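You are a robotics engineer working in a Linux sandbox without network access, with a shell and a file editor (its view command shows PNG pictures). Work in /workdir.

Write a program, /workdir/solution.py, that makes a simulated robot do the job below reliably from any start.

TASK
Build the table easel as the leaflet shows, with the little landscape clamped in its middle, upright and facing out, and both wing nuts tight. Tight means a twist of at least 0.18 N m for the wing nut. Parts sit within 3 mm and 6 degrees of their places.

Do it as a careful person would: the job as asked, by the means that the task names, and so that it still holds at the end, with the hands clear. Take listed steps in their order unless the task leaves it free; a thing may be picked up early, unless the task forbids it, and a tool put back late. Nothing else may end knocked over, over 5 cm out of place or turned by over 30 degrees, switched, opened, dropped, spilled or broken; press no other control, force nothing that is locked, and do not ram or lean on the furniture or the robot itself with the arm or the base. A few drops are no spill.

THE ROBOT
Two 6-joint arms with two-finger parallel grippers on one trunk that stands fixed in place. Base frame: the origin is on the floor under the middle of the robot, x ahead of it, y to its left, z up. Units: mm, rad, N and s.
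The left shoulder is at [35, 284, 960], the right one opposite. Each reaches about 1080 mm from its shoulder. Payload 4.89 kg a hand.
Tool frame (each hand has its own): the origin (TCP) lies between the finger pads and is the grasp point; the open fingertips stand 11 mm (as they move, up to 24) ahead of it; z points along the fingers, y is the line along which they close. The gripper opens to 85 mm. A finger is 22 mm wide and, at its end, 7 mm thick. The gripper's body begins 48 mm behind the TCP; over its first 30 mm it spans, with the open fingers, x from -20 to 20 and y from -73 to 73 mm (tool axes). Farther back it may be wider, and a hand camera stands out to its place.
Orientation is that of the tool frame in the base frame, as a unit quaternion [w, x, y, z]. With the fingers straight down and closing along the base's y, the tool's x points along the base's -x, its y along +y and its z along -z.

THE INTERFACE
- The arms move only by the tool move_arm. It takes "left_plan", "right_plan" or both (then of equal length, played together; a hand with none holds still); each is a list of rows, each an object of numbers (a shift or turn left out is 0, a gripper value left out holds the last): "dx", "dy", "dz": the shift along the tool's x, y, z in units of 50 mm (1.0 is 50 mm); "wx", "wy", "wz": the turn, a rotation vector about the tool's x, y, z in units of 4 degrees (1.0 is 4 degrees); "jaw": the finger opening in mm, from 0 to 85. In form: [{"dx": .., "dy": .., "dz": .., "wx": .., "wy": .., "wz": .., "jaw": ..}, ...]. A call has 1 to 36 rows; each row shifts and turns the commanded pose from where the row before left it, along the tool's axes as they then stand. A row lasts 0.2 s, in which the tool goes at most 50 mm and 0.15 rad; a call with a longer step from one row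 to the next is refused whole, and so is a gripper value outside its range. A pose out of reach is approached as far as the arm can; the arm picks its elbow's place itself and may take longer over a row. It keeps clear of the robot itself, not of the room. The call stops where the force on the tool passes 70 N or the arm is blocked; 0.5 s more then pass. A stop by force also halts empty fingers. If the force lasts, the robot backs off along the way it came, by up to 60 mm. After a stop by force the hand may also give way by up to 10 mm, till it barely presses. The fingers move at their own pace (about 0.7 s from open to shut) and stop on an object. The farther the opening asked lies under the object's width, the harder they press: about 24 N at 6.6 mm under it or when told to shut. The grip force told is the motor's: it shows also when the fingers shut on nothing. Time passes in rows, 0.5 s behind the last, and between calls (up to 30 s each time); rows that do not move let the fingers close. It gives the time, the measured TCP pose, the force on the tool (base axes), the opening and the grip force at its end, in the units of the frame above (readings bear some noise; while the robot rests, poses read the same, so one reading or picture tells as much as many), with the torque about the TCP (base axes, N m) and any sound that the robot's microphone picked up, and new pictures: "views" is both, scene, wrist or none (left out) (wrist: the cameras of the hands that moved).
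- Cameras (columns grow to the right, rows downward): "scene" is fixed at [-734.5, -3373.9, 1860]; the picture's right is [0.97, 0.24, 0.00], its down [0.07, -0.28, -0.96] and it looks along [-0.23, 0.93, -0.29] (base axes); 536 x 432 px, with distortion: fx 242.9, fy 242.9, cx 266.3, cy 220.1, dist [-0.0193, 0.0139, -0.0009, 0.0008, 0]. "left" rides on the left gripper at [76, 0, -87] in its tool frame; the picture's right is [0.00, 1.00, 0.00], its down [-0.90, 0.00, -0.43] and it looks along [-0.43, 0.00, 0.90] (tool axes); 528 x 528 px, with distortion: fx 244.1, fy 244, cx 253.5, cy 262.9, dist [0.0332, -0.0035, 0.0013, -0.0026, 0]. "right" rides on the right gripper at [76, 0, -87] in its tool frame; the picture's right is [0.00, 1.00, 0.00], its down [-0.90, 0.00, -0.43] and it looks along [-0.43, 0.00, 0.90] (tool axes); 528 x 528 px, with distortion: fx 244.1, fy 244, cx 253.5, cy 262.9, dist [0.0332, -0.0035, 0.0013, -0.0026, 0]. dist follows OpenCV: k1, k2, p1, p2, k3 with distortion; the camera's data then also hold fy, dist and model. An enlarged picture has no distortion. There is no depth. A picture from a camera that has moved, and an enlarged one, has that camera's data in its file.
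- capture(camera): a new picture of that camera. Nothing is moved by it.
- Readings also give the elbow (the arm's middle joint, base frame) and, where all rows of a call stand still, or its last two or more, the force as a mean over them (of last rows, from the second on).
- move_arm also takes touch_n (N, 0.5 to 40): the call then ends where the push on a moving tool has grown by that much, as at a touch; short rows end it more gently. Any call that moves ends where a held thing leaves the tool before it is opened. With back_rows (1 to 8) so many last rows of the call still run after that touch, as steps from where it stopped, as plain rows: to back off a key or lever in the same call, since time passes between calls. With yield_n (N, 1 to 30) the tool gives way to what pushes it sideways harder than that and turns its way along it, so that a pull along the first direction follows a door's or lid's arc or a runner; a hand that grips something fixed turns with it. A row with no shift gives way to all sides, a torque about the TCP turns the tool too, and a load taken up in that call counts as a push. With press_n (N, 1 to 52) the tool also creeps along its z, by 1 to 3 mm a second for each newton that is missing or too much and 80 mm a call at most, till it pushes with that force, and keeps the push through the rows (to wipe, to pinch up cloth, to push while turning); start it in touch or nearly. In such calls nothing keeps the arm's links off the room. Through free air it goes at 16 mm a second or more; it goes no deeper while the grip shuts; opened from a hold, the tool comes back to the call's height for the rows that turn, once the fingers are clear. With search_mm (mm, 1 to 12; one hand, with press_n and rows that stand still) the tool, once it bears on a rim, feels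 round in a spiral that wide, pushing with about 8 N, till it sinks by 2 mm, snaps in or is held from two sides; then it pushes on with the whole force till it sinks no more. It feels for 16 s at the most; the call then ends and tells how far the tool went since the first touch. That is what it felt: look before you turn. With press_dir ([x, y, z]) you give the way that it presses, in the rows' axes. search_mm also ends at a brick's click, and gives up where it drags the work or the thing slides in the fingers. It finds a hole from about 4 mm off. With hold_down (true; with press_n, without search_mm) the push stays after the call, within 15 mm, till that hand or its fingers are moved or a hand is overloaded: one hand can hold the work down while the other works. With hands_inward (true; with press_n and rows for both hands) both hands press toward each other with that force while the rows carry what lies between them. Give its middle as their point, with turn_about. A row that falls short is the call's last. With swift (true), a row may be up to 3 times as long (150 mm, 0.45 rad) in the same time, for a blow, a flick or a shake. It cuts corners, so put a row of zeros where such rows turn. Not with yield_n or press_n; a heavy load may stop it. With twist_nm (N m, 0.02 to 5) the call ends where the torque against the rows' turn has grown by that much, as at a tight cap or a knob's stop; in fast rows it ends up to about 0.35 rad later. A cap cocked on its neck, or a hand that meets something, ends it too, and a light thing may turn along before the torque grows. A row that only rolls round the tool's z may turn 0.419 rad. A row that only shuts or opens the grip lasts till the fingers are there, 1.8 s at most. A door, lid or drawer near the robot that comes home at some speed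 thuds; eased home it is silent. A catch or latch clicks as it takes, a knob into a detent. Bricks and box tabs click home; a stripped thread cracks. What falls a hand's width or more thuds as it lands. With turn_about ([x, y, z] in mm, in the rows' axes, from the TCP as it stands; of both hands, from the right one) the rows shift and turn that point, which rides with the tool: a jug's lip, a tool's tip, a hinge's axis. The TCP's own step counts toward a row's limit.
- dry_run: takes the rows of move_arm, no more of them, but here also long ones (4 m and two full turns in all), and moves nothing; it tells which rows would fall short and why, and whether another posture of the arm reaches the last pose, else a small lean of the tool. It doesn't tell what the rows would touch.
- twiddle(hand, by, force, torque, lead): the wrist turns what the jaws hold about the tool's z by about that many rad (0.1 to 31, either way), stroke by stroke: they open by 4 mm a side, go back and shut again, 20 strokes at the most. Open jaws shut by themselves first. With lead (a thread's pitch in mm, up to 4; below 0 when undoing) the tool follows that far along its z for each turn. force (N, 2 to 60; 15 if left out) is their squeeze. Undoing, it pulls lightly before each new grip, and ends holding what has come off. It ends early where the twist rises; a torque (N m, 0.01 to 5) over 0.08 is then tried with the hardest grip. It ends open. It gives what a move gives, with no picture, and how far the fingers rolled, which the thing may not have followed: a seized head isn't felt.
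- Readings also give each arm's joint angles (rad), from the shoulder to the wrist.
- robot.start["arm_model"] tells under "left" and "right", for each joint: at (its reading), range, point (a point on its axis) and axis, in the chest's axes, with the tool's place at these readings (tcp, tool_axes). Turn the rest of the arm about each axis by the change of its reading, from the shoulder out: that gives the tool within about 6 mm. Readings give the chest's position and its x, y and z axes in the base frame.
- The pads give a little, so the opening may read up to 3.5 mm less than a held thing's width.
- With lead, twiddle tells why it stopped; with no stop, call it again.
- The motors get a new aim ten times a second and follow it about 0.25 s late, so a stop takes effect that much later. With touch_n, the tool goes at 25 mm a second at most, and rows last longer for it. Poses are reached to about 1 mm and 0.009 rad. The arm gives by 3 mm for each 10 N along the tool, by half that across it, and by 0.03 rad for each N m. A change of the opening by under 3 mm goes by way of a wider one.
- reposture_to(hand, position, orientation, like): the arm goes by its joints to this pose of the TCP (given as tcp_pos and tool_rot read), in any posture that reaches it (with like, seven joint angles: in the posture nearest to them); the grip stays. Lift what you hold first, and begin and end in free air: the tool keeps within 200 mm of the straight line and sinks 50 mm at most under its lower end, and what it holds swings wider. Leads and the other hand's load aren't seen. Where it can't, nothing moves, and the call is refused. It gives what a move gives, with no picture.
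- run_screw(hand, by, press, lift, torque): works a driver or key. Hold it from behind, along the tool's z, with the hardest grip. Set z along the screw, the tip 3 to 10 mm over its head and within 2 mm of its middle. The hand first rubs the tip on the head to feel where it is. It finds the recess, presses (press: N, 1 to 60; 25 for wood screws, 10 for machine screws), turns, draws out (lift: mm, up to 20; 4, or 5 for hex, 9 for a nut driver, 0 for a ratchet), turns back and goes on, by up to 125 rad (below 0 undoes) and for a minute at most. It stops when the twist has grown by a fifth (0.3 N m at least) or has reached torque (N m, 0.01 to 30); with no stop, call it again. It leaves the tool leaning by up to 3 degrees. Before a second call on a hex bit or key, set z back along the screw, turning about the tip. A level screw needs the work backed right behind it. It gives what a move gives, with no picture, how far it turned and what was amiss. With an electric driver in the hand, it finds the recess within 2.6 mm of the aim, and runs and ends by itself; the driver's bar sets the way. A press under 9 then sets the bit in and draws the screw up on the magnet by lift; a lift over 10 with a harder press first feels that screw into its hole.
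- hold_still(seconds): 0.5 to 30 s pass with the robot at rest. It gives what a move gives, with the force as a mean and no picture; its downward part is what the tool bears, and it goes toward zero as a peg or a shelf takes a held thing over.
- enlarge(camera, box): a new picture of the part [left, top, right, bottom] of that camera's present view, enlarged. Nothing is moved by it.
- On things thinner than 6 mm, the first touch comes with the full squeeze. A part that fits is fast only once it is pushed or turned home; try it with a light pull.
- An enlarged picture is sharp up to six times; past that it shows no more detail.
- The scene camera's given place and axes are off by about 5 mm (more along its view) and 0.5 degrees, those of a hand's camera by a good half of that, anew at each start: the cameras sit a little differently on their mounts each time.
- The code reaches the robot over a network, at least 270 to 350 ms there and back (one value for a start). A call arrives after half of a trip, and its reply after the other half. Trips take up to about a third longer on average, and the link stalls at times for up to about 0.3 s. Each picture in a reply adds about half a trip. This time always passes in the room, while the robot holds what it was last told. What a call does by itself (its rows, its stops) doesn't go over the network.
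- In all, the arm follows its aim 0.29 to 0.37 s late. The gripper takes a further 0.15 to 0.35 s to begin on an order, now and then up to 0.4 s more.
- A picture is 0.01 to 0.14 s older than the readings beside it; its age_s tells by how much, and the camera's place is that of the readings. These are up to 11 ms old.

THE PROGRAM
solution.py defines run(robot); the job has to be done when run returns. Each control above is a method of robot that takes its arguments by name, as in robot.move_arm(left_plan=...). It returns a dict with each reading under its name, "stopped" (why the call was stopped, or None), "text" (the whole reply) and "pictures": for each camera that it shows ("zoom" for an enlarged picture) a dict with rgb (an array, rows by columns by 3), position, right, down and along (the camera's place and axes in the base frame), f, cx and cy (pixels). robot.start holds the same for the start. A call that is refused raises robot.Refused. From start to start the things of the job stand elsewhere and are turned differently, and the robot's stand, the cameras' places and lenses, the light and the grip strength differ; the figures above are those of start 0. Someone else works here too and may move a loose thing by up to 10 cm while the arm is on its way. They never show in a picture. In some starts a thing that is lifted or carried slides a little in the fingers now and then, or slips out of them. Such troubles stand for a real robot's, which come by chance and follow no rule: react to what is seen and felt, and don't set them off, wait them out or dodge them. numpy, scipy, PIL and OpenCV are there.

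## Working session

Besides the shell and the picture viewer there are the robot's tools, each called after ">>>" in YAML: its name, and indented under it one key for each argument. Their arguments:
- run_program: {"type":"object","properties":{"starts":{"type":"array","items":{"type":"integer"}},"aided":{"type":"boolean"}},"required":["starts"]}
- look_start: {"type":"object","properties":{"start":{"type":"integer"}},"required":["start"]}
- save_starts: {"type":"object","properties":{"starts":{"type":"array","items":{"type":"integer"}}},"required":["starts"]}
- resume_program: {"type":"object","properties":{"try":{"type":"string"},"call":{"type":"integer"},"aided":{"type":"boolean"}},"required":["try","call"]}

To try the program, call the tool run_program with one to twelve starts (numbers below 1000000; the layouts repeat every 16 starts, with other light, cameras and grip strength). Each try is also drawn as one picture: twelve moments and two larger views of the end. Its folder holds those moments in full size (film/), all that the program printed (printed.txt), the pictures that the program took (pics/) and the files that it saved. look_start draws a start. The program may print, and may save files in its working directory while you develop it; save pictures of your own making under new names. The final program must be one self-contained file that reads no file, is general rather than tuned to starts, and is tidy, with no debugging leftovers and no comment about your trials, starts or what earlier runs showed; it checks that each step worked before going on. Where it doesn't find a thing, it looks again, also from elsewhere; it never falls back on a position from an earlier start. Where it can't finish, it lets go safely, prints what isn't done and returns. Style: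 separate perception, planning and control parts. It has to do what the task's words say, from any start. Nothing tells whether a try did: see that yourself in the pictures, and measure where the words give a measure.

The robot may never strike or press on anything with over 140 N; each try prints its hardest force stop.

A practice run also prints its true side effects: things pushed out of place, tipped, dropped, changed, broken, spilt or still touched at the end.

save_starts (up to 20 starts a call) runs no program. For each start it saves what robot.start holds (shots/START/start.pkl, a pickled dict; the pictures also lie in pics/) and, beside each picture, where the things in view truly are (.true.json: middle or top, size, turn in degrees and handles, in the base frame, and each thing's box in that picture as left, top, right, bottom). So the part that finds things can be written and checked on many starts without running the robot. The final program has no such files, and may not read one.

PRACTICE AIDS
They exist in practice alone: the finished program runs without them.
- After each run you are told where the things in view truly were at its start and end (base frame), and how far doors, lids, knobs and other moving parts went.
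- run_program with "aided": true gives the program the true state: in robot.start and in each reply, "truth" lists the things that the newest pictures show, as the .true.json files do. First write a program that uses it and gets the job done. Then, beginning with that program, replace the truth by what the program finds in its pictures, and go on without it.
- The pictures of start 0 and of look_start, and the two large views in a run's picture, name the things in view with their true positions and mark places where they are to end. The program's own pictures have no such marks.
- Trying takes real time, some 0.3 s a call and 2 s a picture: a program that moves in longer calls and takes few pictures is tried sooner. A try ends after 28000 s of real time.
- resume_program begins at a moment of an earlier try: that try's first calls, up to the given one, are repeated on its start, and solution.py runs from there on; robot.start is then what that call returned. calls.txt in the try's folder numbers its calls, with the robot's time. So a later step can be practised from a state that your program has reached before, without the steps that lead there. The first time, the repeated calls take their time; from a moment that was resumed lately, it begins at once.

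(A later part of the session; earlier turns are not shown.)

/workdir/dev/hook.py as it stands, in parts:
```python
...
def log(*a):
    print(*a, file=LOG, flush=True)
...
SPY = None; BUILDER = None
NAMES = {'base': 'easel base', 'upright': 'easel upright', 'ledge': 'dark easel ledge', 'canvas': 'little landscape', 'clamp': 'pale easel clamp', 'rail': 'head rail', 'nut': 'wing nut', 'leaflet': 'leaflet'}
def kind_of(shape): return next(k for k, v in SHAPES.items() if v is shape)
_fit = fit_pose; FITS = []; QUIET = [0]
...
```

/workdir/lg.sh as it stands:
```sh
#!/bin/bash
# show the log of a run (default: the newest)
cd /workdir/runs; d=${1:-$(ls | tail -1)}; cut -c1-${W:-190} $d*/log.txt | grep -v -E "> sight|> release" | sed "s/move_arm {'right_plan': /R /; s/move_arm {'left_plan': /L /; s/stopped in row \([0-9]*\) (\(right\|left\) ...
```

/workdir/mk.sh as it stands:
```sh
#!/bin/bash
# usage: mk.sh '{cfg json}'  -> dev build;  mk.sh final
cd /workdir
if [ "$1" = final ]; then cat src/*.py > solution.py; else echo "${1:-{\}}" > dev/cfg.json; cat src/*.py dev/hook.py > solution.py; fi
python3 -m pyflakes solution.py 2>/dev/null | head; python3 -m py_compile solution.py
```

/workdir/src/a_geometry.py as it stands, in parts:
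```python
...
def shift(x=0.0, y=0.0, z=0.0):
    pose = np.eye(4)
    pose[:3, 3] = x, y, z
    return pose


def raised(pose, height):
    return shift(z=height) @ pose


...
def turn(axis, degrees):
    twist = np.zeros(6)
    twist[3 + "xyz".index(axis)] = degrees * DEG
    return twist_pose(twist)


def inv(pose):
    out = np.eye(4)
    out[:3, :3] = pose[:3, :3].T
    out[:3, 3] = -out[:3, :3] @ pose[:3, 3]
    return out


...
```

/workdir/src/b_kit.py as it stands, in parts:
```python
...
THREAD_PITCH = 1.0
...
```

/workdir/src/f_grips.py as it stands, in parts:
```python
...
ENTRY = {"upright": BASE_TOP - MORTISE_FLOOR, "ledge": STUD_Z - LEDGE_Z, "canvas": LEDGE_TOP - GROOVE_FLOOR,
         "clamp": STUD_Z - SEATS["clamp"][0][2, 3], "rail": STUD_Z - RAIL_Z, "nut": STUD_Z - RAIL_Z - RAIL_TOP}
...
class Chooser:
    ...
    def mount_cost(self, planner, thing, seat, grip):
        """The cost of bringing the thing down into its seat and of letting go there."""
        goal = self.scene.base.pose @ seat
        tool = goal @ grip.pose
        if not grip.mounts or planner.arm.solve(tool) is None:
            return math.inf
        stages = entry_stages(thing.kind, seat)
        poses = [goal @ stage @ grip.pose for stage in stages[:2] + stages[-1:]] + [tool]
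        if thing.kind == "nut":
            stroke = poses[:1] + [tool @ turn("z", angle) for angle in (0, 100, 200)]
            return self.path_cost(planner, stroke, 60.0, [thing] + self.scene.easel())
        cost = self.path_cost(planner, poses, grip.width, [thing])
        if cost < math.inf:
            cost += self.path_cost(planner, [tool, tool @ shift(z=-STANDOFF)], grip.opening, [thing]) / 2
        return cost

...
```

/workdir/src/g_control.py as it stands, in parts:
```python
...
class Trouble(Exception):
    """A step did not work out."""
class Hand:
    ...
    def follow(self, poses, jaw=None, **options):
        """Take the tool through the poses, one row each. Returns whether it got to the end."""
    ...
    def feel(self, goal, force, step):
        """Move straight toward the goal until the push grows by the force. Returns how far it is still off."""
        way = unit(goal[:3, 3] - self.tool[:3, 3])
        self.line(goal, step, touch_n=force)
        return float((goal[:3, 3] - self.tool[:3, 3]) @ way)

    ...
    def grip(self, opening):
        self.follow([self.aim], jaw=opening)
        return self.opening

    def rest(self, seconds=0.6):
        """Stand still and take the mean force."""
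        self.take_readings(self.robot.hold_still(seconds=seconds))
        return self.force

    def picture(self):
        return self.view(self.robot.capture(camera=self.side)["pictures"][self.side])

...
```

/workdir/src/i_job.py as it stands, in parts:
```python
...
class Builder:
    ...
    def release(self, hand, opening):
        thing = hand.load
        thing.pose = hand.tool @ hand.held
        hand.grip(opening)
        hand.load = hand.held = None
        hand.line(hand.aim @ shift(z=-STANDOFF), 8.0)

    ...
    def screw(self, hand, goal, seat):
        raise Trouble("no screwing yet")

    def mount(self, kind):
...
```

```bash
cd /workdir && python3 - <<'EOF'
s=open('src/i_job.py').read()
s=s.replace('''        raise Trouble("no screwing yet")
''','''        nut = hand.load
        hand.feel(raised(goal, ENTRY["nut"] - 4) @ inv(hand.held), 2.0, 1.0)
        for stroke in range(24):
            angle = 180 if stroke else 300
            start = hand.aim
            done = hand.follow([start @ turn("z", a) @ shift(z=a / 360 * THREAD_PITCH) for a in np.arange(20, angle + 1, 20)], twist_nm=0.12)
            peek(hand, "nut")
            if not done:
                break
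            end = hand.aim
            hand.follow([end] + [end @ turn("z", -a) for a in np.arange(20, 181, 20)], jaw=52)
            peek(hand, "nut")
            hand.grip(0)
        for k in range(3):
            start = hand.aim
            hand.follow([start @ turn("z", a) for a in np.arange(1, 30, 1)], twist_nm=0.1)
            hand.rest()
            peek(hand, "nut")
            if np.abs(hand.torque[2]) > 0.25:
                break
        self.release(hand, 52)
        nut.pose, nut.seat = goal, seat
''')
open('src/i_job.py','w').write(s)
s=open('src/f_grips.py').read()
s=s.replace("for angle in (0, 100, 200)]","for angle in (0, 100, 200, 300)]")
open('src/f_grips.py','w').write(s)
s=open('dev/hook.py').read()
s=s.replace("def kind_of(shape)",'''def peek(hand, *kinds):
    hand.picture()
    for t in SPY.truth:
        if t['name'] in [NAMES[k] for k in kinds]: log('      truth', t['name'], {k: v for k, v in t.items() if k not in ('name', 'box', 'size')})
def kind_of(shape)''')
open('dev/hook.py','w').write(s)
EOF
./mk.sh '{"keep":0}'
```

```text
(no output)
```

>>> run_program:
  starts: [0,1,2,4]
  aided: true

```text
start 0: the program ran to its end; ended at 225 s after 83 calls; force stops 0; side effects: te upright0 is still touched; picture: runs/017_start0/film.png
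truly, at the start (base frame, mm): easel base middle [694.0, 40.0, 741.0], turned -40.0 degrees; easel upright middle [537.0, 112.0, 727.0], turned -49.0 degrees; easel upright middle [448.0, 138.0, 727.0], turned -44.0 degrees; dark easel ledge middle [562.0, -71.0, 735.0], turned -30.0 degrees; little landscape middle [897.0, -72.0, 791.0], turned -56.0 degrees; pale easel clamp middle [802.0, -156.0, 732.0], turned -43.0 degrees; head rail middle [703.0, -225.0, 727.0], turned -51.0 degrees; wing nut middle [898.0, -264.0, 729.0], turned 57.0 degrees; wing nut middle [902.0, -197.0, 729.0], turned 46.0 degrees; brass thumb nut middle [829.0, -349.0, 735.0], turned -45.0 degrees; brass thumb nut middle [866.0, -387.0, 735.0], turned -45.0 degrees; leaflet middle [886.0, 231.0, 853.0], turned -47.0 degrees; fittings board middle [885.0, -406.0, 728.0], turned -45.0 degrees; fibre washer middle [903.0, -424.0, 739.0], turned -45.0 degrees; orange oil study middle [965.0, -348.0, 776.0], turned -45.0 degrees; fibre washer middle [938.0, -459.0, 739.0], turned -45.0 degrees
truly, at the end (base frame, mm): easel base middle [693.0, 39.0, 741.0], turned -39.0 degrees; easel upright middle [757.0, 14.0, 899.0], turned -40.0 degrees; easel upright middle [650.0, 74.0, 859.0], turned -39.0 degrees; dark easel ledge middle [562.0, -71.0, 735.0], turned -30.0 degrees; little landscape middle [897.0, -72.0, 791.0], turned -56.0 degrees; pale easel clamp middle [802.0, -156.0, 732.0], turned -43.0 degrees; head rail middle [703.0, -225.0, 727.0], turned -51.0 degrees; wing nut middle [898.0, -264.0, 729.0], turned 57.0 degrees; wing nut middle [902.0, -197.0, 729.0], turned 46.0 degrees; canvas holder middle [897.0, -72.0, 730.0], turned -56.0 degrees; leaflet middle [886.0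, 231.0, 853.0], turned -47.0 degrees; brass thumb nut middle [829.0, -349.0, 735.0], turned -45.0 degrees; purple oil study middle [1015.0, -297.0, 776.0], turned -45.0 degrees; red oil study middle [1041.0, -272.0, 776.0], turned -45.0 degrees; green oil study middle [990.0, -322.0, 776.0], turned -45.0 degrees; blue oil study middle [1066.0, -246.0, 776.0], turned -45.0 degrees
<run_path>.Trouble: the upright does not go in
calls 83 cpu 92 real 433

start 1: the program ran to its end; ended at 793 s after 323 calls; force stops 0; side effects: te nut0 on the floor; picture: runs/017_start1/film.png
truly, at the start (base frame, mm): easel base middle [667.0, 28.0, 741.0], turned -50.0 degrees; easel upright middle [522.0, 99.0, 727.0], turned -44.0 degrees; easel upright middle [504.0, 182.0, 727.0], turned -41.0 degrees; dark easel ledge middle [562.0, -115.0, 735.0], turned -48.0 degrees; little landscape middle [864.0, -86.0, 791.0], turned -42.0 degrees; pale easel clamp middle [847.0, -192.0, 732.0], turned -47.0 degrees; head rail middle [748.0, -216.0, 727.0], turned -44.0 degrees; wing nut middle [827.0, 74.0, 729.0], turned 33.0 degrees; wing nut middle [694.0, -272.0, 729.0], turned 174.0 degrees; leaflet middle [896.0, 240.0, 853.0], turned -39.0 degrees; brass thumb nut middle [829.0, -349.0, 735.0], turned -45.0 degrees
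truly, at the end (base frame, mm): easel base middle [674.0, 5.0, 741.0], turned -61.0 degrees; easel upright middle [647.0, 53.0, 859.0], turned -61.0 degrees; easel upright middle [700.0, -43.0, 859.0], turned -61.0 degrees; dark easel ledge middle [666.0, 1.0, 797.0], turned -61.0 degrees; little landscape middle [656.0, -5.0, 863.0], turned 119.0 degrees; pale easel clamp middle [664.0, -1.0, 933.0], turned -61.0 degrees; head rail middle [675.0, 4.0, 978.0], turned 119.0 degrees; wing nut middle [452.0, -470.0, 7.0], turned 116.0 degrees; wing nut middle [647.0, 53.0, 996.0], turned 157.0 degrees; canvas holder middle [864.0, -86.0, 730.0], turned -42.0 degrees; leaflet middle [896.0, 240.0, 853.0], turned -39.0 degrees
calls 323 cpu 124 real 1324

start 2: the program ran to its end; ended at 192 s after 55 calls; force stops 0; side effects: te upright1 is still touched; picture: runs/017_start2/film.png
truly, at the start (base frame, mm): easel base middle [497.0, -467.0, 741.0], turned -89.0 degrees; easel upright middle [374.0, -327.0, 727.0], turned -89.0 degrees; easel upright middle [409.0, -229.0, 727.0], turned -85.0 degrees; dark easel ledge middle [338.0, -489.0, 735.0], turned -96.0 degrees; little landscape middle [541.0, -680.0, 791.0], turned -86.0 degrees; pale easel clamp middle [424.0, -675.0, 732.0], turned -90.0 degrees; head rail middle [304.0, -670.0, 727.0], turned 158.0 degrees; wing nut middle [294.0, -754.0, 729.0], turned 170.0 degrees; wing nut middle [471.0, -790.0, 729.0], turned -48.0 degrees; fibre washer middle [289.0, -938.0, 739.0], turned -90.0 degrees; orange oil study middle [386.0, -928.0, 776.0], turned -90.0 degrees; brass thumb nut middle [289.0, -886.0, 735.0], turned -90.0 degrees; fibre washer middle [289.0, -988.0, 739.0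], turned -90.0 degrees; brass thumb nut middle [289.0, -833.0, 735.0], turned -90.0 degrees; fittings board middle [289.0, -913.0, 728.0], turned -90.0 degrees; green oil study middle [422.0, -928.0, 776.0], turned -90.0 degrees
truly, at the end (base frame, mm): easel base middle [497.0, -467.0, 741.0], turned -89.0 degrees; easel upright middle [374.0, -327.0, 727.0], turned -89.0 degrees; easel upright middle [505.0, -404.0, 896.0], turned -89.0 degrees; dark easel ledge middle [338.0, -489.0, 735.0], turned -96.0 degrees; little landscape middle [541.0, -680.0, 791.0], turned -86.0 degrees; pale easel clamp middle [424.0, -675.0, 732.0], turned -90.0 degrees; head rail middle [304.0, -670.0, 727.0], turned 158.0 degrees; wing nut middle [294.0, -754.0, 729.0], turned 170.0 degrees; wing nut middle [471.0, -790.0, 729.0], turned -48.0 degrees; leaflet middle [730.0, -429.0, 853.0], turned -98.0 degrees; canvas holder middle [541.0, -680.0, 730.0], turned -86.0 degrees; brass thumb nut middle [289.0, -833.0, 735.0], turned -90.0 degrees; orange oil study middle [386.0, -928.0, 776.0], turned -90.0 degrees; brass thumb nut middle [289.0, -886.0, 735.0], turned -90.0 degrees; green oil study middle [422.0, -928.0, 776.0], turned -90.0 degrees
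<run_path>.Trouble: the upright sticks
calls 55 cpu 97 real 357

start 4: the program ran to its end; ended at 772 s after 305 calls; force stops 0; side effects: none; picture: runs/017_start4/film.png
truly, at the start (base frame, mm): easel base middle [745.0, 93.0, 741.0], turned -142.0 degrees; easel upright middle [511.0, 83.0, 727.0], turned -46.0 degrees; easel upright middle [499.0, 175.0, 727.0], turned -43.0 degrees; dark easel ledge middle [643.0, -38.0, 735.0], turned -44.0 degrees; little landscape middle [899.0, -91.0, 791.0], turned -32.0 degrees; pale easel clamp middle [845.0, -157.0, 732.0], turned -51.0 degrees; head rail middle [761.0, -217.0, 727.0], turned -47.0 degrees; wing nut middle [912.0, -10.0, 729.0], turned 118.0 degrees; wing nut middle [685.0, -292.0, 729.0], turned 22.0 degrees; leaflet middle [868.0, 288.0, 853.0], turned -45.0 degrees
truly, at the end (base frame, mm): easel base middle [745.0, 92.0, 741.0], turned -143.0 degrees; easel upright middle [789.0, 124.0, 860.0], turned -143.0 degrees; dark easel ledge middle [750.0, 85.0, 797.0], turned 37.0 degrees; little landscape middle [757.0, 76.0, 863.0], turned 37.0 degrees; pale easel clamp middle [751.0, 82.0, 933.0], turned 37.0 degrees; head rail middle [746.0, 91.0, 978.0], turned 36.0 degrees; wing nut middle [789.0, 123.0, 995.0], turned -98.0 degrees; wing nut middle [702.0, 58.0, 996.0], turned -61.0 degrees; leaflet middle [868.0, 288.0, 853.0], turned -45.0 degrees; canvas holder middle [899.0, -91.0, 730.0], turned -32.0 degrees
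calls 305 cpu 130 real 1303
```

```bash
cd /workdir && W=230 ./lg.sh 017_start4 | sed -n '/> mount canvas/,$p' | head -150
```

```text
> mount canvas
< next_carry cpu 1 canvas right cost 3.4 slant 15 open 32 
> approach canvas
 #99 t294 L 25} tcp [398.6 570.5 1143.1] F [-0.9 -0.2 0.4] T [1. -1. 1.] gap 12.3 
 #100 t301 R 27} [32.0] tcp [902.2 -95.5 899.3] F [-0.5 0.5 -0.3] T [0. 2. 0.] gap 31.5 
 fit canvas moved [-1.9 1.6 -0. 0. 0. -0.2] agree 0.80 vs truth [-0.1 1.2 -0.8] yaw 0.3 tilt 0.0/0
> take canvas
 #102 t303 R 1} tcp [903.5 -92.6 889.9] F [0.2 0.7 -0.8] T [1. 6. 2.] gap 31.5 
 #103 t306 R 10, touch_n: 5.0} tcp [911.1 -96.2 853.2] F [0.5 -0.5 0.2] T [4. -2. -1.] gap 31.5 
 #104 t307 R 1} [0.0] tcp [911.1 -96.2 853.2] F [-0.4 -0.4 1.1] T [-2. 1. 5.] gap 16.0 
 #105 t309 R 5} tcp [911.8 -95.5 891.6] F [1. 0.2 -0.8] T [1. -2. -1.] gap 16.0 
> insert
 #106 t314 R 17} tcp [783.7 63.3 945. ] F [0.8 0.3 -1.1] T [2. 2. 2.] gap 16.0 
 fit canvas moved [0.4 1. -0. -0. -0.2 -0. ] agree 0.29 vs truth [-1.5 0.9 -0.8] yaw 0.3 tilt 0.4/0
 fit base moved [-0.1 -0. -0.3 0. 0. 0.1] agree 0.69 vs truth [-0.3 -0.8 1.1] yaw -0.5 tilt 0.0/0
 fit ledge moved [-0.5 0.6 -0.2 -0.1 0.1 -0. ] agree 0.82 vs truth [-1.2 -0.7 0.2] yaw -0.6 tilt 0.3/1
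 #109 t317 R 3} tcp [766.9 83.4 943.9] F [-0.5 -0.4 -0.8] T [1. -6. -2.] gap 16.0 
 #110 t321 R 13, touch_n: 3.0} tcp [766.4 83.5 936.8] F [-0.2 0.5 -1.6] T [6. 10. 0.] gap 16.0 row13: TOUCH 
 #111 t322 R 2} tcp [766.6 82.4 942.5] F [-0.8 -0.3 -0.6] T [1. 1. 1.] gap 16.0 
 fit canvas moved [0.2 -0.1 0.1 0. -0.1 -0. ] agree 0.30 vs truth [-2.1 0.7 -0.7] yaw 0.4 tilt 0.5/1
 fit base moved [-0.2 0.8 -0.1 0. 0. -0.1] agree 0.91 vs truth [-0.9 -0.3 0.9] yaw -0.6 tilt 0.0/0
 fit ledge moved [0.1 -0.7 -0.1 0.2 0. -0.1] agree 0.59 vs truth [-1.3 -0.7 0. ] yaw 0.3 tilt 0.1/1
 #114 t325 R 1} tcp [767.3 83.4 943.7] F [-0.2 -0.1 -1.1] T [2. 0. 0.] gap 16.0 
 #115 t329 R 13, touch_n: 3.0} tcp [767.1 83.8 932.9] F [-0.3 0. -1. ] T [4. 3. 3.] gap 16.0 
 #116 t330 R 2, touch_n: 8.0} tcp [767.6 83.9 929.3] F [0.5 0.4 -0.9] T [1. -2. 3.] gap 16.0 
 #117 t333 R 9, touch_n: 5.0} tcp [767.2 83.9 924.9] F [1.1 0.4 0.9] T [13. -9. 1.] gap 16.0 row9: TOUCH 
 #118 t334 R 1} tcp [767.3 83.9 925.5] F [-0.3 -0.2 -0.7] T [7. 6. 0.] gap 16.0 
 #119 t336 R 1} [32.0] tcp [767.3 83.9 925.6] F [0.6 0.2 0. ] T [3. 1. 2.] gap 32.2 
 #120 t338 R 6} tcp [758.7 76.9 969.2] F [-0.6 -0.6 0.1] T [2. 2. 1.] gap 32.2 
 fit base moved [-0. -0.4 -0.1 0. 0. -0. ] agree 0.87 vs truth [-0.7 -0.6 0.8] yaw -0.6 tilt 0.0/0
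 fit canvas moved [0.5 -0.4 -0. 1.1 0. 0.1] agree 0.95 vs truth [-0.9 0.2 0.6] yaw -0.6 tilt 1.1/2
STATE 121
> mount clamp
< next_carry cpu 1 clamp right cost 2.8 slant 12 open 67 
> approach clamp
 #122 t345 R 19} [67.0] tcp [837.9 -150.2 790.3] F [0.3 1.4 -0.2] T [0. 5. -4.] gap 67.4 
 fit clamp moved [-1.7 1.6 0.5 0. 0. -0.1] agree 0.94 vs truth [-0.2 0.3 0.1] yaw -0.6 tilt 0.0/0
> take clamp
 #124 t346 R 1} tcp [838.5 -148.9 783.1] F [-0.4 0.8 0. ] T [-2. 2. -2.] gap 67.4 
 #125 t349 R 10, touch_n: 5.0} tcp [842.5 -153.8 746.6] F [0.4 0.2 0.1] T [-4. 1. 2.] gap 67.4 
 #126 t352 R 1} [0.0] tcp [842.4 -153.8 747.1] F [0. 0.3 0.2] T [-5. -4. -3.] gap 52.9 
 #127 t353 R 5} tcp [843.2 -154.9 786.3] F [-0.6 -0.4 -1. ] T [0. -2. 3.] gap 52.9 
> insert
 #128 t360 R 25} tcp [747.6 81.2 1026.8] F [0.3 -0.5 -0.1] T [0. 0. 2.] gap 52.9 
 fit clamp moved [-0.3 0.8 -0. 0. -0.1 -0. ] agree 0.98 vs truth [-1.5 0.5 -0.6] yaw -0.0 tilt 0.2/0
 fit base moved [-0.1 -0.4 -0. 0. 0. 0. ] agree 0.90 vs truth [-0.6 -0.9 0.8] yaw -0.6 tilt 0.0/0
 fit canvas moved [0.4 -0.1 -0. -0. 0.1 0. ] agree 0.77 vs truth [-0.3 0.1 0.5] yaw -0.5 tilt 1.0/2
 fit upright moved [0. 0. 0. 0. -0. -0.] agree 0.00 vs truth [-0.6 -0.7 -0.4] yaw -0.6 tilt 0.2/0
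 fit upright moved [-0. -0. 0. 0. -0. 0.] agree 0.66 vs truth [-1.4 -0.7 -0.4] yaw -0.5 tilt 0.1/0
 #131 t363 R 1} tcp [749.2 79.5 1025.4] F [0.1 -0.5 -0.9] T [1. 2. 2.] gap 52.9 
 #132 t366 R 13, touch_n: 3.0} tcp [749.4 79.6 1014.5] F [-0.3 0.3 -0.5] T [3. -2. 0.] gap 52.9 
 #133 t372 R 21, touch_n: 8.0} tcp [748.8 79.4 953. ] F [-0.7 0.4 -0.6] T [-3. 4. -1.] gap 52.9 
 #134 t374 R 10, touch_n: 5.0} tcp [749.4 79.8 947.4] F [-0.5 0.4 1.2] T [3. 3. -1.] gap 52.9 row10: TOUCH 
 #135 t376 R 1} tcp [749.4 79.8 947.4] F [1. 0.1 0.6] T [-5. 1. -3.] gap 52.9 
 #136 t377 R 1} [67.0] tcp [750.2 79. 947.4] F [-1.2 -1.1 -1. ] T [1. 0. 0.] gap 66.9 
 #137 t379 R 6} tcp [742.6 73.5 991.3] F [-0.2 -0.1 0.8] T [-3. 1. 2.] gap 66.9 
 fit base moved [-0.2 -0.2 -0.1 0. 0. 0. ] agree 0.71 vs truth [-0.7 -1.2 0.7] yaw -0.5 tilt 0.0/0
 fit clamp moved [0.4 0.6 -0.3 -0.3 -0. 0.1] agree 0.97 vs truth [-1.2 -0.2 0.8] yaw -0.6 tilt 0.3/2
STATE 138
> mount rail
< next_carry cpu 3 rail right cost 1.2 slant 0 open 40 
> approach rail
 #139 t389 R 18} [40.0] tcp [752.7 -209.8 791.2] F [0.7 0.3 0.9] T [2. 1. -1.] gap 40.2 
 fit rail moved [0.8 -1.7 0.2 0. 0. 0.1] agree 0.96 vs truth [0.7 0.3 -0.3] yaw 0.2 tilt 0.0/0
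> take rail
 #141 t390 R 1} tcp [754.1 -207.9 782.8] F [0.4 0.3 0.5] T [2. -1. 0.] gap 40.2 
 #142 t393 R 10, touch_n: 5.0} tcp [754.1 -208.4 745.7] F [0.2 1. 0. ] T [-3. 0. -3.] gap 40.2 
 #143 t395 R 1} [0.0] tcp [754. -208.3 745.9] F [1.1 -0.1 0.8] T [2. 1. 4.] gap 24.0 
 #144 t397 R 5} tcp [754.3 -208.4 785.3] F [0.8 0.1 0. ] T [1. -6. -1.] gap 24.0 
> insert
 #145 t403 R 24} tcp [735.2 84.2 1025.1] F [-0.2 -0.8 -0.4] T [0. 0. -3.] gap 24.0 
 fit rail moved [0.7 -0.8 0.1 -0. 0.3 -0. ] agree 0.96 vs truth [-1.1 0.1 -0.4] yaw 0.4 tilt 0.1/1
 fit base moved [-0.1 0.1 -0.3 0. 0. 0.1] agree 0.91 vs truth [-0.8 -1.2 0.4] yaw -0.5 tilt 0.0/0
 fit upright moved [0. 0. 0. -0. 0. 0.] agree 0.00 vs truth [-0.9 -0.9 -0.8] yaw -0.5 tilt 0.2/0
 fit upright moved [0. -0. 0. 0. -0. -0.] agree 0.00 vs truth [-1.6 -1. -0.7] yaw -0.4 tilt 0.1/0
 #148 t406 R 1} tcp [736. 83.3 1024.8] F [-0.7 0.5 -0.2] T [3. -2. 1.] gap 24.0 
 #149 t410 R 12, touch_n: 3.0} tcp [736.1 83.3 1013.6] F [0.7 0.1 -0.5] T [1. -1. -1.] gap 24.0 
 #150 t412 R 5, touch_n: 8.0} tcp [736.4 83.2 1000.8] F [-0.1 -0.5 -0.3] T [-1. 3. 1.] gap 24.0 
 #151 t415 R 9, touch_n: 5.0} tcp [737. 83.2 997. ] F [0.5 -0.5 1.2] T [3. 3. 1.] gap 24.0 row9: TOUCH 
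 #152 t416 R 1} tcp [736.3 83.9 997. ] F [0.9 0.3 -0.9] T [2. 1. 1.] gap 24.0 
 #153 t417 R 1} [40.0] tcp [736.3 83.9 997. ] F [0.3 0.4 -0.3] T [-1. -1. -3.] gap 39.6 
 #154 t420 R 6} tcp [736.1 83.7 1040.9] F [-0.2 0. -0.2] T [2. 1. 1.] gap 39.6 
 fit base moved [-0. -0.3 -0.1 0. 0. -0. ] agree 0.92 vs truth [-0.6 -1.4 0.3] yaw -0.5 tilt 0.0/0
 fit rail moved [0.2 0. -0.1 0. -0. 0.1] agree 0.86 vs truth [-1.6 -0.1 -0. ] yaw 0.4 tilt 0.0/0
STATE 155
> mount nut
< next_carry cpu 8 nut right cost 0.4 slant 0 open 31.0 
> approach nut
 #156 t436 R 33} [31.0] tcp [685. -293.3 791.3] F [-0.5 0.1 -0.5] T [2. -5. 2.] gap 30.8 
 fit nut moved [1.1 -0.5 0. 0. 0. -0.9] agree 0.91 vs truth [0.4 -1.3 0.1] yaw -0.3 tilt 0.0/0
> take nut
 #158 t438 R 1} tcp [685.2 -293.3 781.2] F [-0.5 -0.6 0.4] T [3. 1. 3.] gap 30.8 
 #159 t441 R 10, touch_n: 5.0} tcp [684.9 -293.4 745.1] F [0. 0.3 0.1] T [-2. 2. 0.] gap 30.8 
 #160 t442 R 1} [0.0] tcp [684.8 -293.3 745. ] F [0. 0.1 0.3] T [1. 1. -1.] gap 14.6 
 #161 t444 R 6} tcp [684.8 -294.3 785.6] F [0.7 0.2 0.1] T [1. 1. 1.] gap 14.6 
> insert
 #162 t453 R 36} tcp [753. -131. 907.9] F [0.1 -0.3 0. ] T [2. 2. -2.] gap 14.6 
 #163 t461 R 36} tcp [711.6 42.6 1056.5] F [0. -0.1 0.2] T [3. -1. -4.] gap 14.6 
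 #164 t463 R 6} tcp [699.7 56.2 1026.4] F [0.6 -0.7 -1. ] T [0. 1. -1.] gap 14.6 
 fit nut moved [0.1 -0.9 0.1 -0.1 -0.1 -0.4] agree 0.90 vs truth [0.6 -2. -0.6] yaw -0.8 tilt 0.1/1
 fit base moved [1.1 0.2 -0.1 0. 0. 0. ] agree 0.86 vs truth [0.2 -0.6 0.3] yaw -0.5 tilt 0.0/0
 fit rail moved [0.1 2.3 -0.2 -0.2 -0. 0. ] agree 0.85 vs truth [0.5 -1.1 -0.3] yaw 0.4 tilt 0.2/0
 fit upright moved [-0. -0. -0. 0.4 -0. -0. ] agree 0.55 vs truth [0.7 -1. -0.9] yaw -0.5 tilt 0.5/0
 fit upright moved [-0. -0. 0. 0.2 -0.3 0. ] agree 0.39 vs truth [-0.8 -1.3 -0.9] yaw -0.4 tilt 0.5/0
 #167 t466 R 1} tcp [700. 56.4 1024.3] F [0. 0.3 -0.2] T [-2. 1. 0.] gap 14.6 
> screw
 #168 t469 R 10, touch_n: 2.0} tcp [699.9 56.1 1015.9] F [-0.1 0.8 0.4] T [-2. 1. 0.] gap 14.6 row10: TOUCH 
 #169 t473 R 15, twist_nm: 0.12} tcp [699.9 56.7 1015. ] F [0.4 0.1 2. ] T [5. 5. 7.] gap 14.6 
 truth wing nut {centre: [912.0, -10.0, 729.0], yaw: 118.0, tilt: 0, foot_top_z: [720.0, 739.0]}
 truth wing nut {centre: [700.0, 57.0, 1000.0], yaw: 68.0, tilt: 0, foot_top_z: [990.0, 1009.0]}
 #171 t477 R 10} [52.0] tcp [700.3 56.3 1015.2] F [-0.9 -0.1 0.5] T [0. 1. 0.] gap 51.6 
 truth wing nut {centre: [912.0, -10.0, 729.0], yaw: 118.0, tilt: 0, foot_top_z: [720.0, 739.0]}
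 truth wing nut {centre: [701.0, 57.0, 1000.0], yaw: 68.0, tilt: 0, foot_top_z: [990.0, 1009.0]}
 #173 t480 R 1} [0.0] tcp [700.3 56.7 1015.2] F [-0.1 -0.9 -0.1] T [-2. 0. -1.] gap 15.0 
 #174 t482 R 9, twist_nm: 0.12} tcp [700.3 56.8 1014.6] F [1.1 -0.3 2.8] T [9. 9. 6.] gap 15.0 
 truth wing nut {centre: [912.0, -10.0, 729.0], yaw: 118.0, tilt: 0, foot_top_z: [720.0, 739.0]}
 truth wing nut {centre: [700.0, 56.0, 999.0], yaw: -111.0, tilt: 1, foot_top_z: [989.0, 1009.0]}
 #176 t487 R 10} [52.0] tcp [699.9 56.5 1013.2] F [0. 0.5 0.9] T [-1. 1. -3.] gap 51.9 
 truth wing nut {centre: [912.0, -10.0, 729.0], yaw: 118.0, tilt: 0, foot_top_z: [720.0, 739.0]}
 truth wing nut {centre: [701.0, 57.0, 999.0], yaw: -111.0, tilt: 0, foot_top_z: [989.0, 1009.0]}
 #178 t489 R 1} [0.0] tcp [699.9 56.5 1013.3] F [0.4 -0.2 0.5] T [0. 2. 0.] gap 14.8 
 #179 t492 R 9, twist_nm: 0.12} tcp [700.1 56.8 1012.8] F [0.6 -0.4 -0.8] T [5. 4. 1.] gap 14.8 
 truth wing nut {centre: [912.0, -10.0, 729.0], yaw: 118.0, tilt: 0, foot_top_z: [720.0, 739.0]}
 truth wing nut {centre: [700.0, 56.0, 999.0], yaw: 69.0, tilt: 1, foot_top_z: [989.0, 1008.0]}
 #181 t496 R 10} [52.0] tcp [699.9 56.9 1012.9] F [-0.3 0.2 -0.2] T [0. 0. -2.] gap 51.6 
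 truth wing nut {centre: [912.0, -10.0, 729.0], yaw: 118.0, tilt: 0, foot_top_z: [720.0, 739.0]}
 truth wing nut {centre: [701.0, 56.0, 999.0], yaw: 69.0, tilt: 1, foot_top_z: [989.0, 1008.0]}
 #183 t498 R 1} [0.0] tcp [699.9 56.7 1013.1] F [-0.6 -0.1 0.3] T [1. 1. -2.] gap 14.6 
 #184 t501 R 9, twist_nm: 0.12} tcp [700.7 56.6 1012.5] F [0.2 0.3 -0.1] T [-1. 1. 3.] gap 14.6 
 truth wing nut {centre: [912.0, -10.0, 729.0], yaw: 118.0, tilt: 0, foot_top_z: [720.0, 739.0]}
 truth wing nut {centre: [701.0, 57.0, 998.0], yaw: -111.0, tilt: 0, foot_top_z: [988.0, 1008.0]}
 #186 t505 R 10} [52.0] tcp [701.2 56.3 1011.8] F [0.9 -0.5 0.2] T [1. 1. 3.] gap 52.0 
 truth wing nut {centre: [912.0, -10.0, 729.0], yaw: 118.0, tilt: 0, foot_top_z: [720.0, 739.0]}
 truth wing nut {centre: [701.0, 57.0, 998.0], yaw: -110.0, tilt: 0, foot_top_z: [988.0, 1008.0]}
 #188 t508 R 1} [0.0] tcp [701.2 56.3 1011.8] F [-0.1 0.9 -0.6] T [-1. -1. -1.] gap 14.5 
 #189 t511 R 9, twist_nm: 0.12} tcp [699.9 56.9 1011.2] F [1.3 0.4 1.6] T [-2. 1. 5.] gap 14.5 
 truth wing nut {centre: [912.0, -10.0, 729.0], yaw: 118.0, tilt: 0, foot_top_z: [720.0, 739.0]}
 truth wing nut {centre: [700.0, 57.0, 998.0], yaw: 70.0, tilt: 1, foot_top_z: [988.0, 1007.0]}
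 #191 t515 R 10} [52.0] tcp [700.3 56.9 1010. ] F [0.1 0.4 -0.1] T [-1. 0. -1.] gap 51.4 
 truth wing nut {centre: [912.0, -10.0, 729.0], yaw: 118.0, tilt: 0, foot_top_z: [720.0, 739.0]}
 truth wing nut {centre: [701.0, 57.0, 998.0], yaw: 70.0, tilt: 0, foot_top_z: [988.0, 1007.0]}
 #193 t517 R 1} [0.0] tcp [699.9 57.2 1010.2] F [0.8 0.8 0.2] T [-1. 2. 2.] gap 14.7 
 #194 t520 R 9, twist_nm: 0.12} tcp [700.5 57. 1009.7] F [-1.3 -0.1 0. ] T [-2. 11. 4.] gap 14.7 
 truth wing nut {centre: [912.0, -10.0, 729.0], yaw: 118.0, tilt: 0, foot_top_z: [720.0, 739.0]}
 truth wing nut {centre: [701.0, 57.0, 997.0], yaw: -109.0, tilt: 1, foot_top_z: [987.0, 1007.0]}
 #196 t524 R 10} [52.0] tcp [700.3 56.6 1009.8] F [0. 0.4 0.2] T [8. 0. -3.] gap 52.8 
 truth wing nut {centre: [912.0, -10.0, 729.0], yaw: 118.0, tilt: 0, foot_top_z: [720.0, 739.0]}
 truth wing nut {centre: [701.0, 57.0, 997.0], yaw: -109.0, tilt: 0, foot_top_z: [987.0, 1007.0]}
 #198 t527 R 1} [0.0] tcp [700.4 56.5 1009.9] F [0.6 0.3 0.2] T [-2. 1. 0.] gap 14.9 
 #199 t530 R 9, twist_nm: 0.12} tcp [700.3 56.8 1009.4] F [0.5 -0.2 0.3] T [1. -1. 6.] gap 14.9 
```

```bash
cd /workdir && W=230 ./lg.sh 017_start4 | sed -n '/#199 /,$p' | grep -v "912.0, -10" | grep -E "twist|truth wing|hold|>|TOUCH" | sed 's/truth wing nut {centre://; s/foot_top_z//; s/tilt//' | awk '!(/^ *\[/ && $0==last){print} {last=$0}' | cut -c1-200 | head -120
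```

```text
 #199 t530 R 9, twist_nm: 0.12} tcp [700.3 56.8 1009.4] F [0.5 -0.2 0.3] T [1. -1. 6.] gap 14.9 
  [700.0, 56.0, 997.0], yaw: 72.0, : 1, : [987.0, 1006.0]}
  [701.0, 56.0, 997.0], yaw: 72.0, : 1, : [987.0, 1006.0]}
 #204 t538 R 9, twist_nm: 0.12} tcp [700.1 56.3 1009.3] F [0.2 0. 0.1] T [0. 3. -5.] gap 14.5 row4: the torque grew by the amount asked; the commanded pose is now the measur
  [701.0, 57.0, 996.0], yaw: 23.0, : 0, : [987.0, 1006.0]}
 #206 t548 R 29, twist_nm: 0.1} tcp [700. 56.8 1009.3] F [-1.1 0. -0.8] T [-5. 0. 6.] gap 14.5 
 #207 t550 hold_still {seconds: 0.6} tcp [700.1 56.8 1009.3] F [0.4 -0.1 0.4] T [2. 2. 5.] gap 14.5 
  [701.0, 57.0, 996.0], yaw: -6.0, : 0, : [987.0, 1006.0]}
 #209 t560 R 29, twist_nm: 0.1} tcp [699.8 56.1 1009.5] F [-0.2 1.3 -0.1] T [8. -1. 4.] gap 14.5 
 #210 t562 hold_still {seconds: 0.6} tcp [699.7 56. 1009.5] F [-0.3 0.4 0.4] T [11. -5. 6.] gap 14.5 
  [700.0, 56.0, 996.0], yaw: -33.0, : 1, : [987.0, 1006.0]}
 #212 t570 R 29, twist_nm: 0.1} tcp [700.2 56.9 1009.2] F [0.3 0.6 0.2] T [12. -15. 7.] gap 14.5 
 #213 t571 hold_still {seconds: 0.6} tcp [699.8 56.5 1009.2] F [0.8 1.4 -0.9] T [12. -15. 8.] gap 14.5 
  [700.0, 56.0, 996.0], yaw: -61.0, : 1, : [987.0, 1006.0]}
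> mount nut
> approach nut
> take nut
> set_down
 #227 t612 R 10, touch_n: 3.0} tcp [534.6 48.5 750.1] F [0.1 0.3 0.4] T [3. 2. -3.] gap 38.6 row7: TOUCH 
> approach nut
> take nut
> insert
> screw
 #242 t655 L 10, touch_n: 2.0} tcp [789. 122. 1019.1] F [0.5 -0.1 -0.1] T [-2. 1. 3.] gap 14.8 row9: TOUCH 
 #243 t659 L 15, twist_nm: 0.12} tcp [787.9 123. 1016.9] F [0.1 1.1 0.1] T [16. 7. 5.] gap 14.8 
  [789.0, 123.0, 1000.0], yaw: -174.0, : 0, : [991.0, 1010.0]}
  [702.0, 57.0, 996.0], yaw: -61.0, : 0, : [987.0, 1006.0]}
  [789.0, 124.0, 1000.0], yaw: -174.0, : 0, : [991.0, 1010.0]}
  [702.0, 57.0, 996.0], yaw: -61.0, : 0, : [987.0, 1006.0]}
 #248 t668 L 9, twist_nm: 0.12} tcp [789.7 123.5 1017.1] F [-0.3 0.3 3.1] T [2. 5. 3.] gap 14.8 
  [789.0, 123.0, 1000.0], yaw: 7.0, : 1, : [990.0, 1009.0]}
  [702.0, 57.0, 996.0], yaw: -61.0, : 0, : [987.0, 1006.0]}
  [789.0, 123.0, 1000.0], yaw: 7.0, : 0, : [990.0, 1009.0]}
  [702.0, 57.0, 996.0], yaw: -61.0, : 0, : [987.0, 1006.0]}
 #253 t677 L 9, twist_nm: 0.12} tcp [788.9 123. 1015.9] F [-0.2 0.4 -0.2] T [13. 5. 4.] gap 14.6 
  [789.0, 123.0, 999.0], yaw: -173.0, : 1, : [990.0, 1009.0]}
  [702.0, 57.0, 996.0], yaw: -61.0, : 0, : [987.0, 1006.0]}
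  [789.0, 123.0, 999.0], yaw: -173.0, : 0, : [990.0, 1009.0]}
  [702.0, 57.0, 996.0], yaw: -61.0, : 0, : [987.0, 1006.0]}
 #258 t686 L 9, twist_nm: 0.12} tcp [788.9 122.5 1015.1] F [-0.6 0.7 0.5] T [11. 12. 1.] gap 14.7 
  [789.0, 123.0, 999.0], yaw: 7.0, : 1, : [989.0, 1008.0]}
  [702.0, 57.0, 996.0], yaw: -61.0, : 0, : [987.0, 1006.0]}
  [789.0, 124.0, 999.0], yaw: 8.0, : 0, : [989.0, 1008.0]}
  [702.0, 58.0, 996.0], yaw: -61.0, : 0, : [987.0, 1006.0]}
 #263 t696 L 9, twist_nm: 0.12} tcp [789.2 122.1 1014.3] F [-1. 0.8 0.7] T [13. 7. 7.] gap 14.7 
  [789.0, 122.0, 998.0], yaw: -172.0, : 1, : [989.0, 1008.0]}
  [702.0, 57.0, 996.0], yaw: -61.0, : 0, : [987.0, 1006.0]}
  [789.0, 123.0, 998.0], yaw: -172.0, : 0, : [989.0, 1008.0]}
  [702.0, 57.0, 996.0], yaw: -61.0, : 0, : [987.0, 1006.0]}
 #268 t705 L 9, twist_nm: 0.12} tcp [788.9 122.5 1013.4] F [-0.1 0.8 -0.5] T [3. 7. 7.] gap 14.7 
  [789.0, 122.0, 998.0], yaw: 9.0, : 1, : [988.0, 1007.0]}
  [702.0, 57.0, 996.0], yaw: -61.0, : 0, : [987.0, 1006.0]}
  [789.0, 123.0, 998.0], yaw: 9.0, : 0, : [988.0, 1007.0]}
  [702.0, 57.0, 996.0], yaw: -61.0, : 0, : [987.0, 1006.0]}
 #273 t714 L 9, twist_nm: 0.12} tcp [789. 122.9 1012.7] F [-0.1 -0.8 0.1] T [-3. 1. 4.] gap 14.9 
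  [789.0, 123.0, 997.0], yaw: -170.0, : 1, : [988.0, 1007.0]}
  [702.0, 57.0, 996.0], yaw: -61.0, : 0, : [987.0, 1006.0]}
  [789.0, 124.0, 997.0], yaw: -170.0, : 0, : [988.0, 1007.0]}
  [702.0, 57.0, 996.0], yaw: -61.0, : 0, : [987.0, 1006.0]}
 #278 t724 L 9, twist_nm: 0.12} tcp [789. 123.4 1010.8] F [-0.5 0.8 0.5] T [15. 8. 4.] gap 14.9 
  [789.0, 123.0, 997.0], yaw: 12.0, : 0, : [987.0, 1006.0]}
  [702.0, 57.0, 996.0], yaw: -61.0, : 0, : [987.0, 1006.0]}
  [789.0, 124.0, 997.0], yaw: 12.0, : 0, : [987.0, 1006.0]}
  [702.0, 57.0, 996.0], yaw: -61.0, : 0, : [987.0, 1006.0]}
 #283 t733 L 9, twist_nm: 0.12} tcp [789.6 122.4 1010. ] F [-1.1 0.4 -0.5] T [11. 10. 3.] gap 14.8 
  [790.0, 122.0, 996.0], yaw: -166.0, : 1, : [987.0, 1006.0]}
  [703.0, 57.0, 996.0], yaw: -61.0, : 1, : [987.0, 1006.0]}
  [789.0, 124.0, 996.0], yaw: -166.0, : 0, : [987.0, 1006.0]}
  [702.0, 58.0, 996.0], yaw: -61.0, : 0, : [987.0, 1006.0]}
 #288 t742 L 9, twist_nm: 0.12} tcp [789.2 123.3 1009.4] F [-0.9 0.9 -0.1] T [11. 5. 2.] gap 14.3 
  [790.0, 123.0, 996.0], yaw: 26.0, : 1, : [986.0, 1005.0]}
  [702.0, 57.0, 996.0], yaw: -61.0, : 0, : [987.0, 1006.0]}
  [790.0, 124.0, 996.0], yaw: 26.0, : 0, : [986.0, 1005.0]}
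  [702.0, 57.0, 996.0], yaw: -61.0, : 0, : [987.0, 1006.0]}
 #293 t752 L 9, twist_nm: 0.12} tcp [788.7 123.5 1009.4] F [-0.1 0. 1.4] T [-2. 1. -2.] gap 14.2 row6: the torque grew by the amount asked; the commanded pose is now the measu
  [789.0, 123.0, 996.0], yaw: -77.0, : 1, : [986.0, 1005.0]}
  [702.0, 57.0, 996.0], yaw: -61.0, : 0, : [987.0, 1006.0]}
 #295 t758 L 29, twist_nm: 0.1} tcp [788.6 123.2 1009.3] F [0. 0.8 1.7] T [-2. -1. -4.] gap 14.2 row18: the torque grew by the amount asked; the commanded pose is now the measure
 #296 t759 hold_still {seconds: 0.6} tcp [788.7 123.2 1009.4] F [0.3 0.3 0.4] T [-3. -1. -2.] gap 14.2 
  [788.0, 122.0, 996.0], yaw: -94.0, : 1, : [986.0, 1005.0]}
  [702.0, 57.0, 996.0], yaw: -61.0, : 0, : [987.0, 1006.0]}
 #298 t762 L 29, twist_nm: 0.1} tcp [789.3 122.9 1009.4] F [0.9 -0.2 0.8] T [-1. 1. 3.] gap 14.2 row5: the torque grew by the amount asked; the commanded pose is now the measu
 #299 t764 hold_still {seconds: 0.6} tcp [789.3 122.9 1009.4] F [0. 0.5 -0.5] T [2. 3. 3.] gap 14.2 
  [789.0, 122.0, 995.0], yaw: -97.0, : 1, : [986.0, 1005.0]}
  [702.0, 57.0, 996.0], yaw: -61.0, : 0, : [987.0, 1006.0]}
 #301 t766 L 29, twist_nm: 0.1} tcp [789.3 123.1 1009.4] F [-0.7 1.1 1. ] T [-2. -1. 1.] gap 14.2 row3: the torque grew by the amount asked; the commanded pose is now the measu
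 #302 t767 hold_still {seconds: 0.6} tcp [789.3 123.1 1009.4] F [0.4 -0.4 0.3] T [1. 3. -3.] gap 14.2 
  [789.0, 123.0, 995.0], yaw: -98.0, : 1, : [986.0, 1005.0]}
  [702.0, 57.0, 996.0], yaw: -61.0, : 0, : [987.0, 1006.0]}
```

```bash
cd /workdir && W=230 ./lg.sh 017_start0 | sed -n '/> take upright/,$p' | cut -c1-170 | head -110
```

```text
> take upright
 #31 t115 R 1} tcp [442.5 134.2 771.5] F [0.3 -0.3 -0.3] T [2. -4. 1.] gap 36.0 
 #32 t118 R 10, touch_n: 5.0} tcp [425.4 115.4 745.2] F [0.1 0.1 -0.2] T [3. 0. -1.] gap 36.0 
 #33 t120 R 1} [0.0] tcp [425.3 115.6 745.5] F [0.1 0.9 0.7] T [-10. 9. 2.] gap 19.8 
 #34 t122 R 6} tcp [425.7 115.2 786.5] F [0. -0.3 -0.7] T [-3. -2. -1.] gap 19.8 
> insert
 #35 t129 R 26} tcp [640.7 81. 874.1] F [-0.1 -0.8 -0.8] T [-5. 2. 2.] gap 19.8 
 fit upright moved [0.3 -0.4 0.5 -0.2 -0. 0. ] agree 0.89 vs truth [-0.5 0.9 -1.5] yaw -0.2 tilt 13.3/13
 fit base moved [0.2 -0.5 -0.3 0. 0. -0. ] agree 0.92 vs truth [-1.5 -1.1 -0.2] yaw 0.4 tilt 0.0/0
 #38 t132 R 1} tcp [641. 80.3 869.6] F [0. 1. 0.2] T [1. -4. -1.] gap 19.8 
 #39 t137 R 20, touch_n: 10.0} tcp [637.8 60.5 851.2] F [-0.7 1.3 -0.4] T [13. 6. -1.] gap 19.8 
 #40 t140 R 7, touch_n: 8.0} tcp [638.1 58.8 829.9] F [-1.4 2.4 2.1] T [14. 0. 7.] gap 19.8 
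 #41 t142 R 9, touch_n: 5.0} tcp [638.1 58.8 827.1] F [0.2 2.1 1.5] T [8. -3. 3.] gap 19.8 row8: TOUCH 
 #42 t143 R 1} tcp [638.1 58.8 827.1] F [0.2 0.6 0.2] T [3. -7. 2.] gap 19.8 
 #43 t145 R 1} [36.0] tcp [638.1 58.8 827.1] F [1.1 0.2 1.1] T [-2. 2. -2.] gap 36.2 
 #44 t147 R 6} tcp [617.1 34.1 858.9] F [0.4 -0.2 0.3] T [2. -4. 1.] gap 36.2 
 fit base moved [-0.3 -1.5 -0.2 0. 0. 0.6] agree 0.92 vs truth [-1.8 -1.1 -0.4] yaw -0.0 tilt 0.0/0
 fit upright moved [0. -0.1 0.2 0.3 0.1 -0. ] agree 0.91 vs truth [-1.3 -0.7 -0.5] yaw -0.0 tilt 0.3/0
STATE 45
> mount upright
< next_carry cpu 2 upright right cost 1.7 slant 25 open 36 
> approach upright
 #46 t157 R 25} [36.0] tcp [522. 100.2 787.6] F [0.7 0.5 -0.8] T [2. 3. 0.] gap 36.2 
 fit upright moved [0.7 0.1 0.5 0. -0.1 -0. ] agree 0.59 vs truth [-1.5 -0. -0.3] yaw 0.3 tilt 90.0/90
> take upright
 #48 t159 R 1} tcp [519.6 97.2 781.8] F [-0.6 -0.4 -0.7] T [1. 2. 0.] gap 36.2 
 #49 t162 R 10, touch_n: 5.0} tcp [508. 86.9 746.9] F [1.2 -0.9 -0.6] T [1. 3. 4.] gap 36.2 
 #50 t164 R 1} [0.0] tcp [508. 86.9 746.5] F [0.3 0. -0.8] T [-1. 0. 0.] gap 19.9 
 #51 t166 R 6} tcp [508.4 86. 787.2] F [-1.2 -0.4 -0.4] T [1. 1. 1.] gap 19.9 
> insert
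 #52 t177 R 36} tcp [705.8 -55.6 983.1] F [-0.2 0.7 -1.3] T [2. 0. -2.] gap 19.9 
 #53 t179 R 6} tcp [742.4 -6.7 866.8] F [1.2 -0.7 3. ] T [-1. 5. 0.] gap 19.9 
 fit upright moved [0.2 1.1 -1.8 0.6 0. 0. ] agree 0.25 vs truth [-1. -1. 5.] yaw 0.5 tilt 13.9/15
 fit base moved [-0.6 -0.1 -0.1 0. 0. 0.1] agree 0.84 vs truth [-2.2 -0.8 -0.5] yaw 0.1 tilt 0.0/0
 #56 t182 R 1} tcp [742.7 -6.5 866.4] F [-0.6 -0.1 5.5] T [-9. 11. -1.] gap 19.9 
 #57 t185 R 20, touch_n: 10.0} tcp [732.6 -7.7 864.8] F [-0.4 -0.2 2. ] T [-2. 7. -4.] gap 19.9 row15: TOUCH 
 #58 t187 R 2} tcp [733. -8. 870.2] F [0.9 0. -1.2] T [1. 0. 0.] gap 19.9 
 fit upright moved [0. -0.2 1.3 0. 0. 0. ] agree 0.27 vs truth [-2.4 -2.5 5.7] yaw 1.0 tilt 4.3/8
 fit base moved [0. 0.2 0. 0. 0. 0.1] agree 0.84 vs truth [-2.1 -0.7 -0.5] yaw 0.3 tilt 0.0/0
 #61 t190 R 2} tcp [740.2 -5.7 866.3] F [0.8 0.9 1.4] T [0. -5. 1.] gap 19.9 
 #62 t193 R 20, touch_n: 10.0} tcp [738.8 -5.8 865.1] F [-0.3 1. 1.7] T [6. -3. 1.] gap 19.9 row12: TOUCH 
 #63 t194 R 2} tcp [739.5 -6. 870.7] F [0.3 0.6 -0.1] T [1. 3. -2.] gap 19.9 
 fit upright moved [0.1 1.3 -0.7 0.7 0. 0. ] agree 0.33 vs truth [-2.3 -3. 5.7] yaw 0.4 tilt 9.7/14
 fit base moved [0. 0.2 -0. 0. 0. -0.1] agree 0.86 vs truth [-2. -0.5 -0.5] yaw 0.2 tilt 0.0/0
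 #66 t196 R 1} tcp [740.2 -4.9 867.4] F [0.7 0.3 -1.6] T [-3. -1. 1.] gap 19.9 
 #67 t200 R 20, touch_n: 10.0} tcp [733.2 -7.7 864.6] F [0.4 -0.1 1.4] T [2. 3. 0.] gap 19.9 row15: TOUCH 
 #68 t202 R 2} tcp [733.1 -8. 870. ] F [-1. 0.7 -0.2] T [-4. 1. 0.] gap 19.9 
 fit upright moved [-0.2 0.1 0.7 0.1 0. -0. ] agree 0.39 vs truth [-2.6 -3.9 6.7] yaw 0.8 tilt 5.1/10
 fit base moved [-0. 0.1 -0. 0. 0. 0.1] agree 0.85 vs truth [-1.9 -0.5 -0.5] yaw 0.2 tilt 0.0/0
 #71 t204 R 2} tcp [740.7 -4.9 867.6] F [0.1 0.2 -0.9] T [-2. 5. 1.] gap 19.9 
 #72 t208 R 20, touch_n: 10.0} tcp [735.1 -7.3 864.5] F [-1.2 -0.2 2.1] T [-5. 9. 2.] gap 19.9 row14: TOUCH 
 #73 t210 R 3} tcp [735.9 -7.1 869.4] F [-0.3 0.4 -0.8] T [-2. 3. -2.] gap 19.9 
 fit upright moved [-0.1 1.1 -0.6 0.6 0. 0. ] agree 0.39 vs truth [-3.2 -3.8 5.4] yaw 0.8 tilt 5.0/9
 fit base moved [-0.1 0. -0. 0. 0. 0. ] agree 0.86 vs truth [-2. -0.4 -0.5] yaw 0.2 tilt 0.0/0
 #76 t212 R 2} tcp [741. -5.2 866.4] F [-0.6 -0.5 -0.8] T [1. 2. 0.] gap 19.9 
 #77 t216 R 20, touch_n: 10.0} tcp [737. -7. 864.2] F [-0.6 -0.5 0.7] T [1. -1. -3.] gap 19.9 row13: TOUCH 
 #78 t217 R 2} tcp [737.1 -7.2 869.6] F [-0.4 0.4 -1. ] T [-3. 1. -2.] gap 19.9 
 fit upright moved [0.2 -0.2 1.3 -0.1 0. 0. ] agree 0.30 vs truth [-2.9 -3.8 6.7] yaw 0.1 tilt 6.7/11
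 fit base moved [0. -0.1 -0. 0. 0. -0. ] agree 0.82 vs truth [-2.1 -0.5 -0.6] yaw 0.2 tilt 0.0/0
 #81 t220 R 2} tcp [740.4 -5.3 865.6] F [-0.2 0.1 -0.7] T [-2. 0. 1.] gap 19.9 
 #82 t223 R 20, touch_n: 10.0} tcp [737.5 -6.6 864.2] F [0.6 -0.3 -0.2] T [-2. -1. 1.] gap 19.9 row13: TOUCH 
 #83 t225 R 2} tcp [737.5 -6.3 869.9] F [0.5 -0.4 0.1] T [2. -1. 0.] gap 19.9 
lution.py", line 2055, in run
 else: b.build()
 ~~~~~~~^^
 File "solution.py", line 1951, in build
 self.mount(kind)
 ~~~~~~~~~~^^^^^^
 File "solution.py", line 2047, in mount
 save_state(self); return _mount(self, *a)
 ~~~~~~^^^^^^^^^^
 File "solution.py", line 2015, in g
 try: r = f(*a, **k)
 ~^^^^^^^^^
 File "solution.py", line 1942, in mount
 return self.insert(carry)
 ~~~~~~~~~~~^^^^^^^
 File "solution.py", line 2015, in g
 try: r = f(*a, **k)
 ~^^^^^^^^^
 File "solution.py", line 1893, in insert
 raise Trouble(f"the {kind} does not go in")
<run_path>.Trouble: the upright does not go in

STATE 83
```

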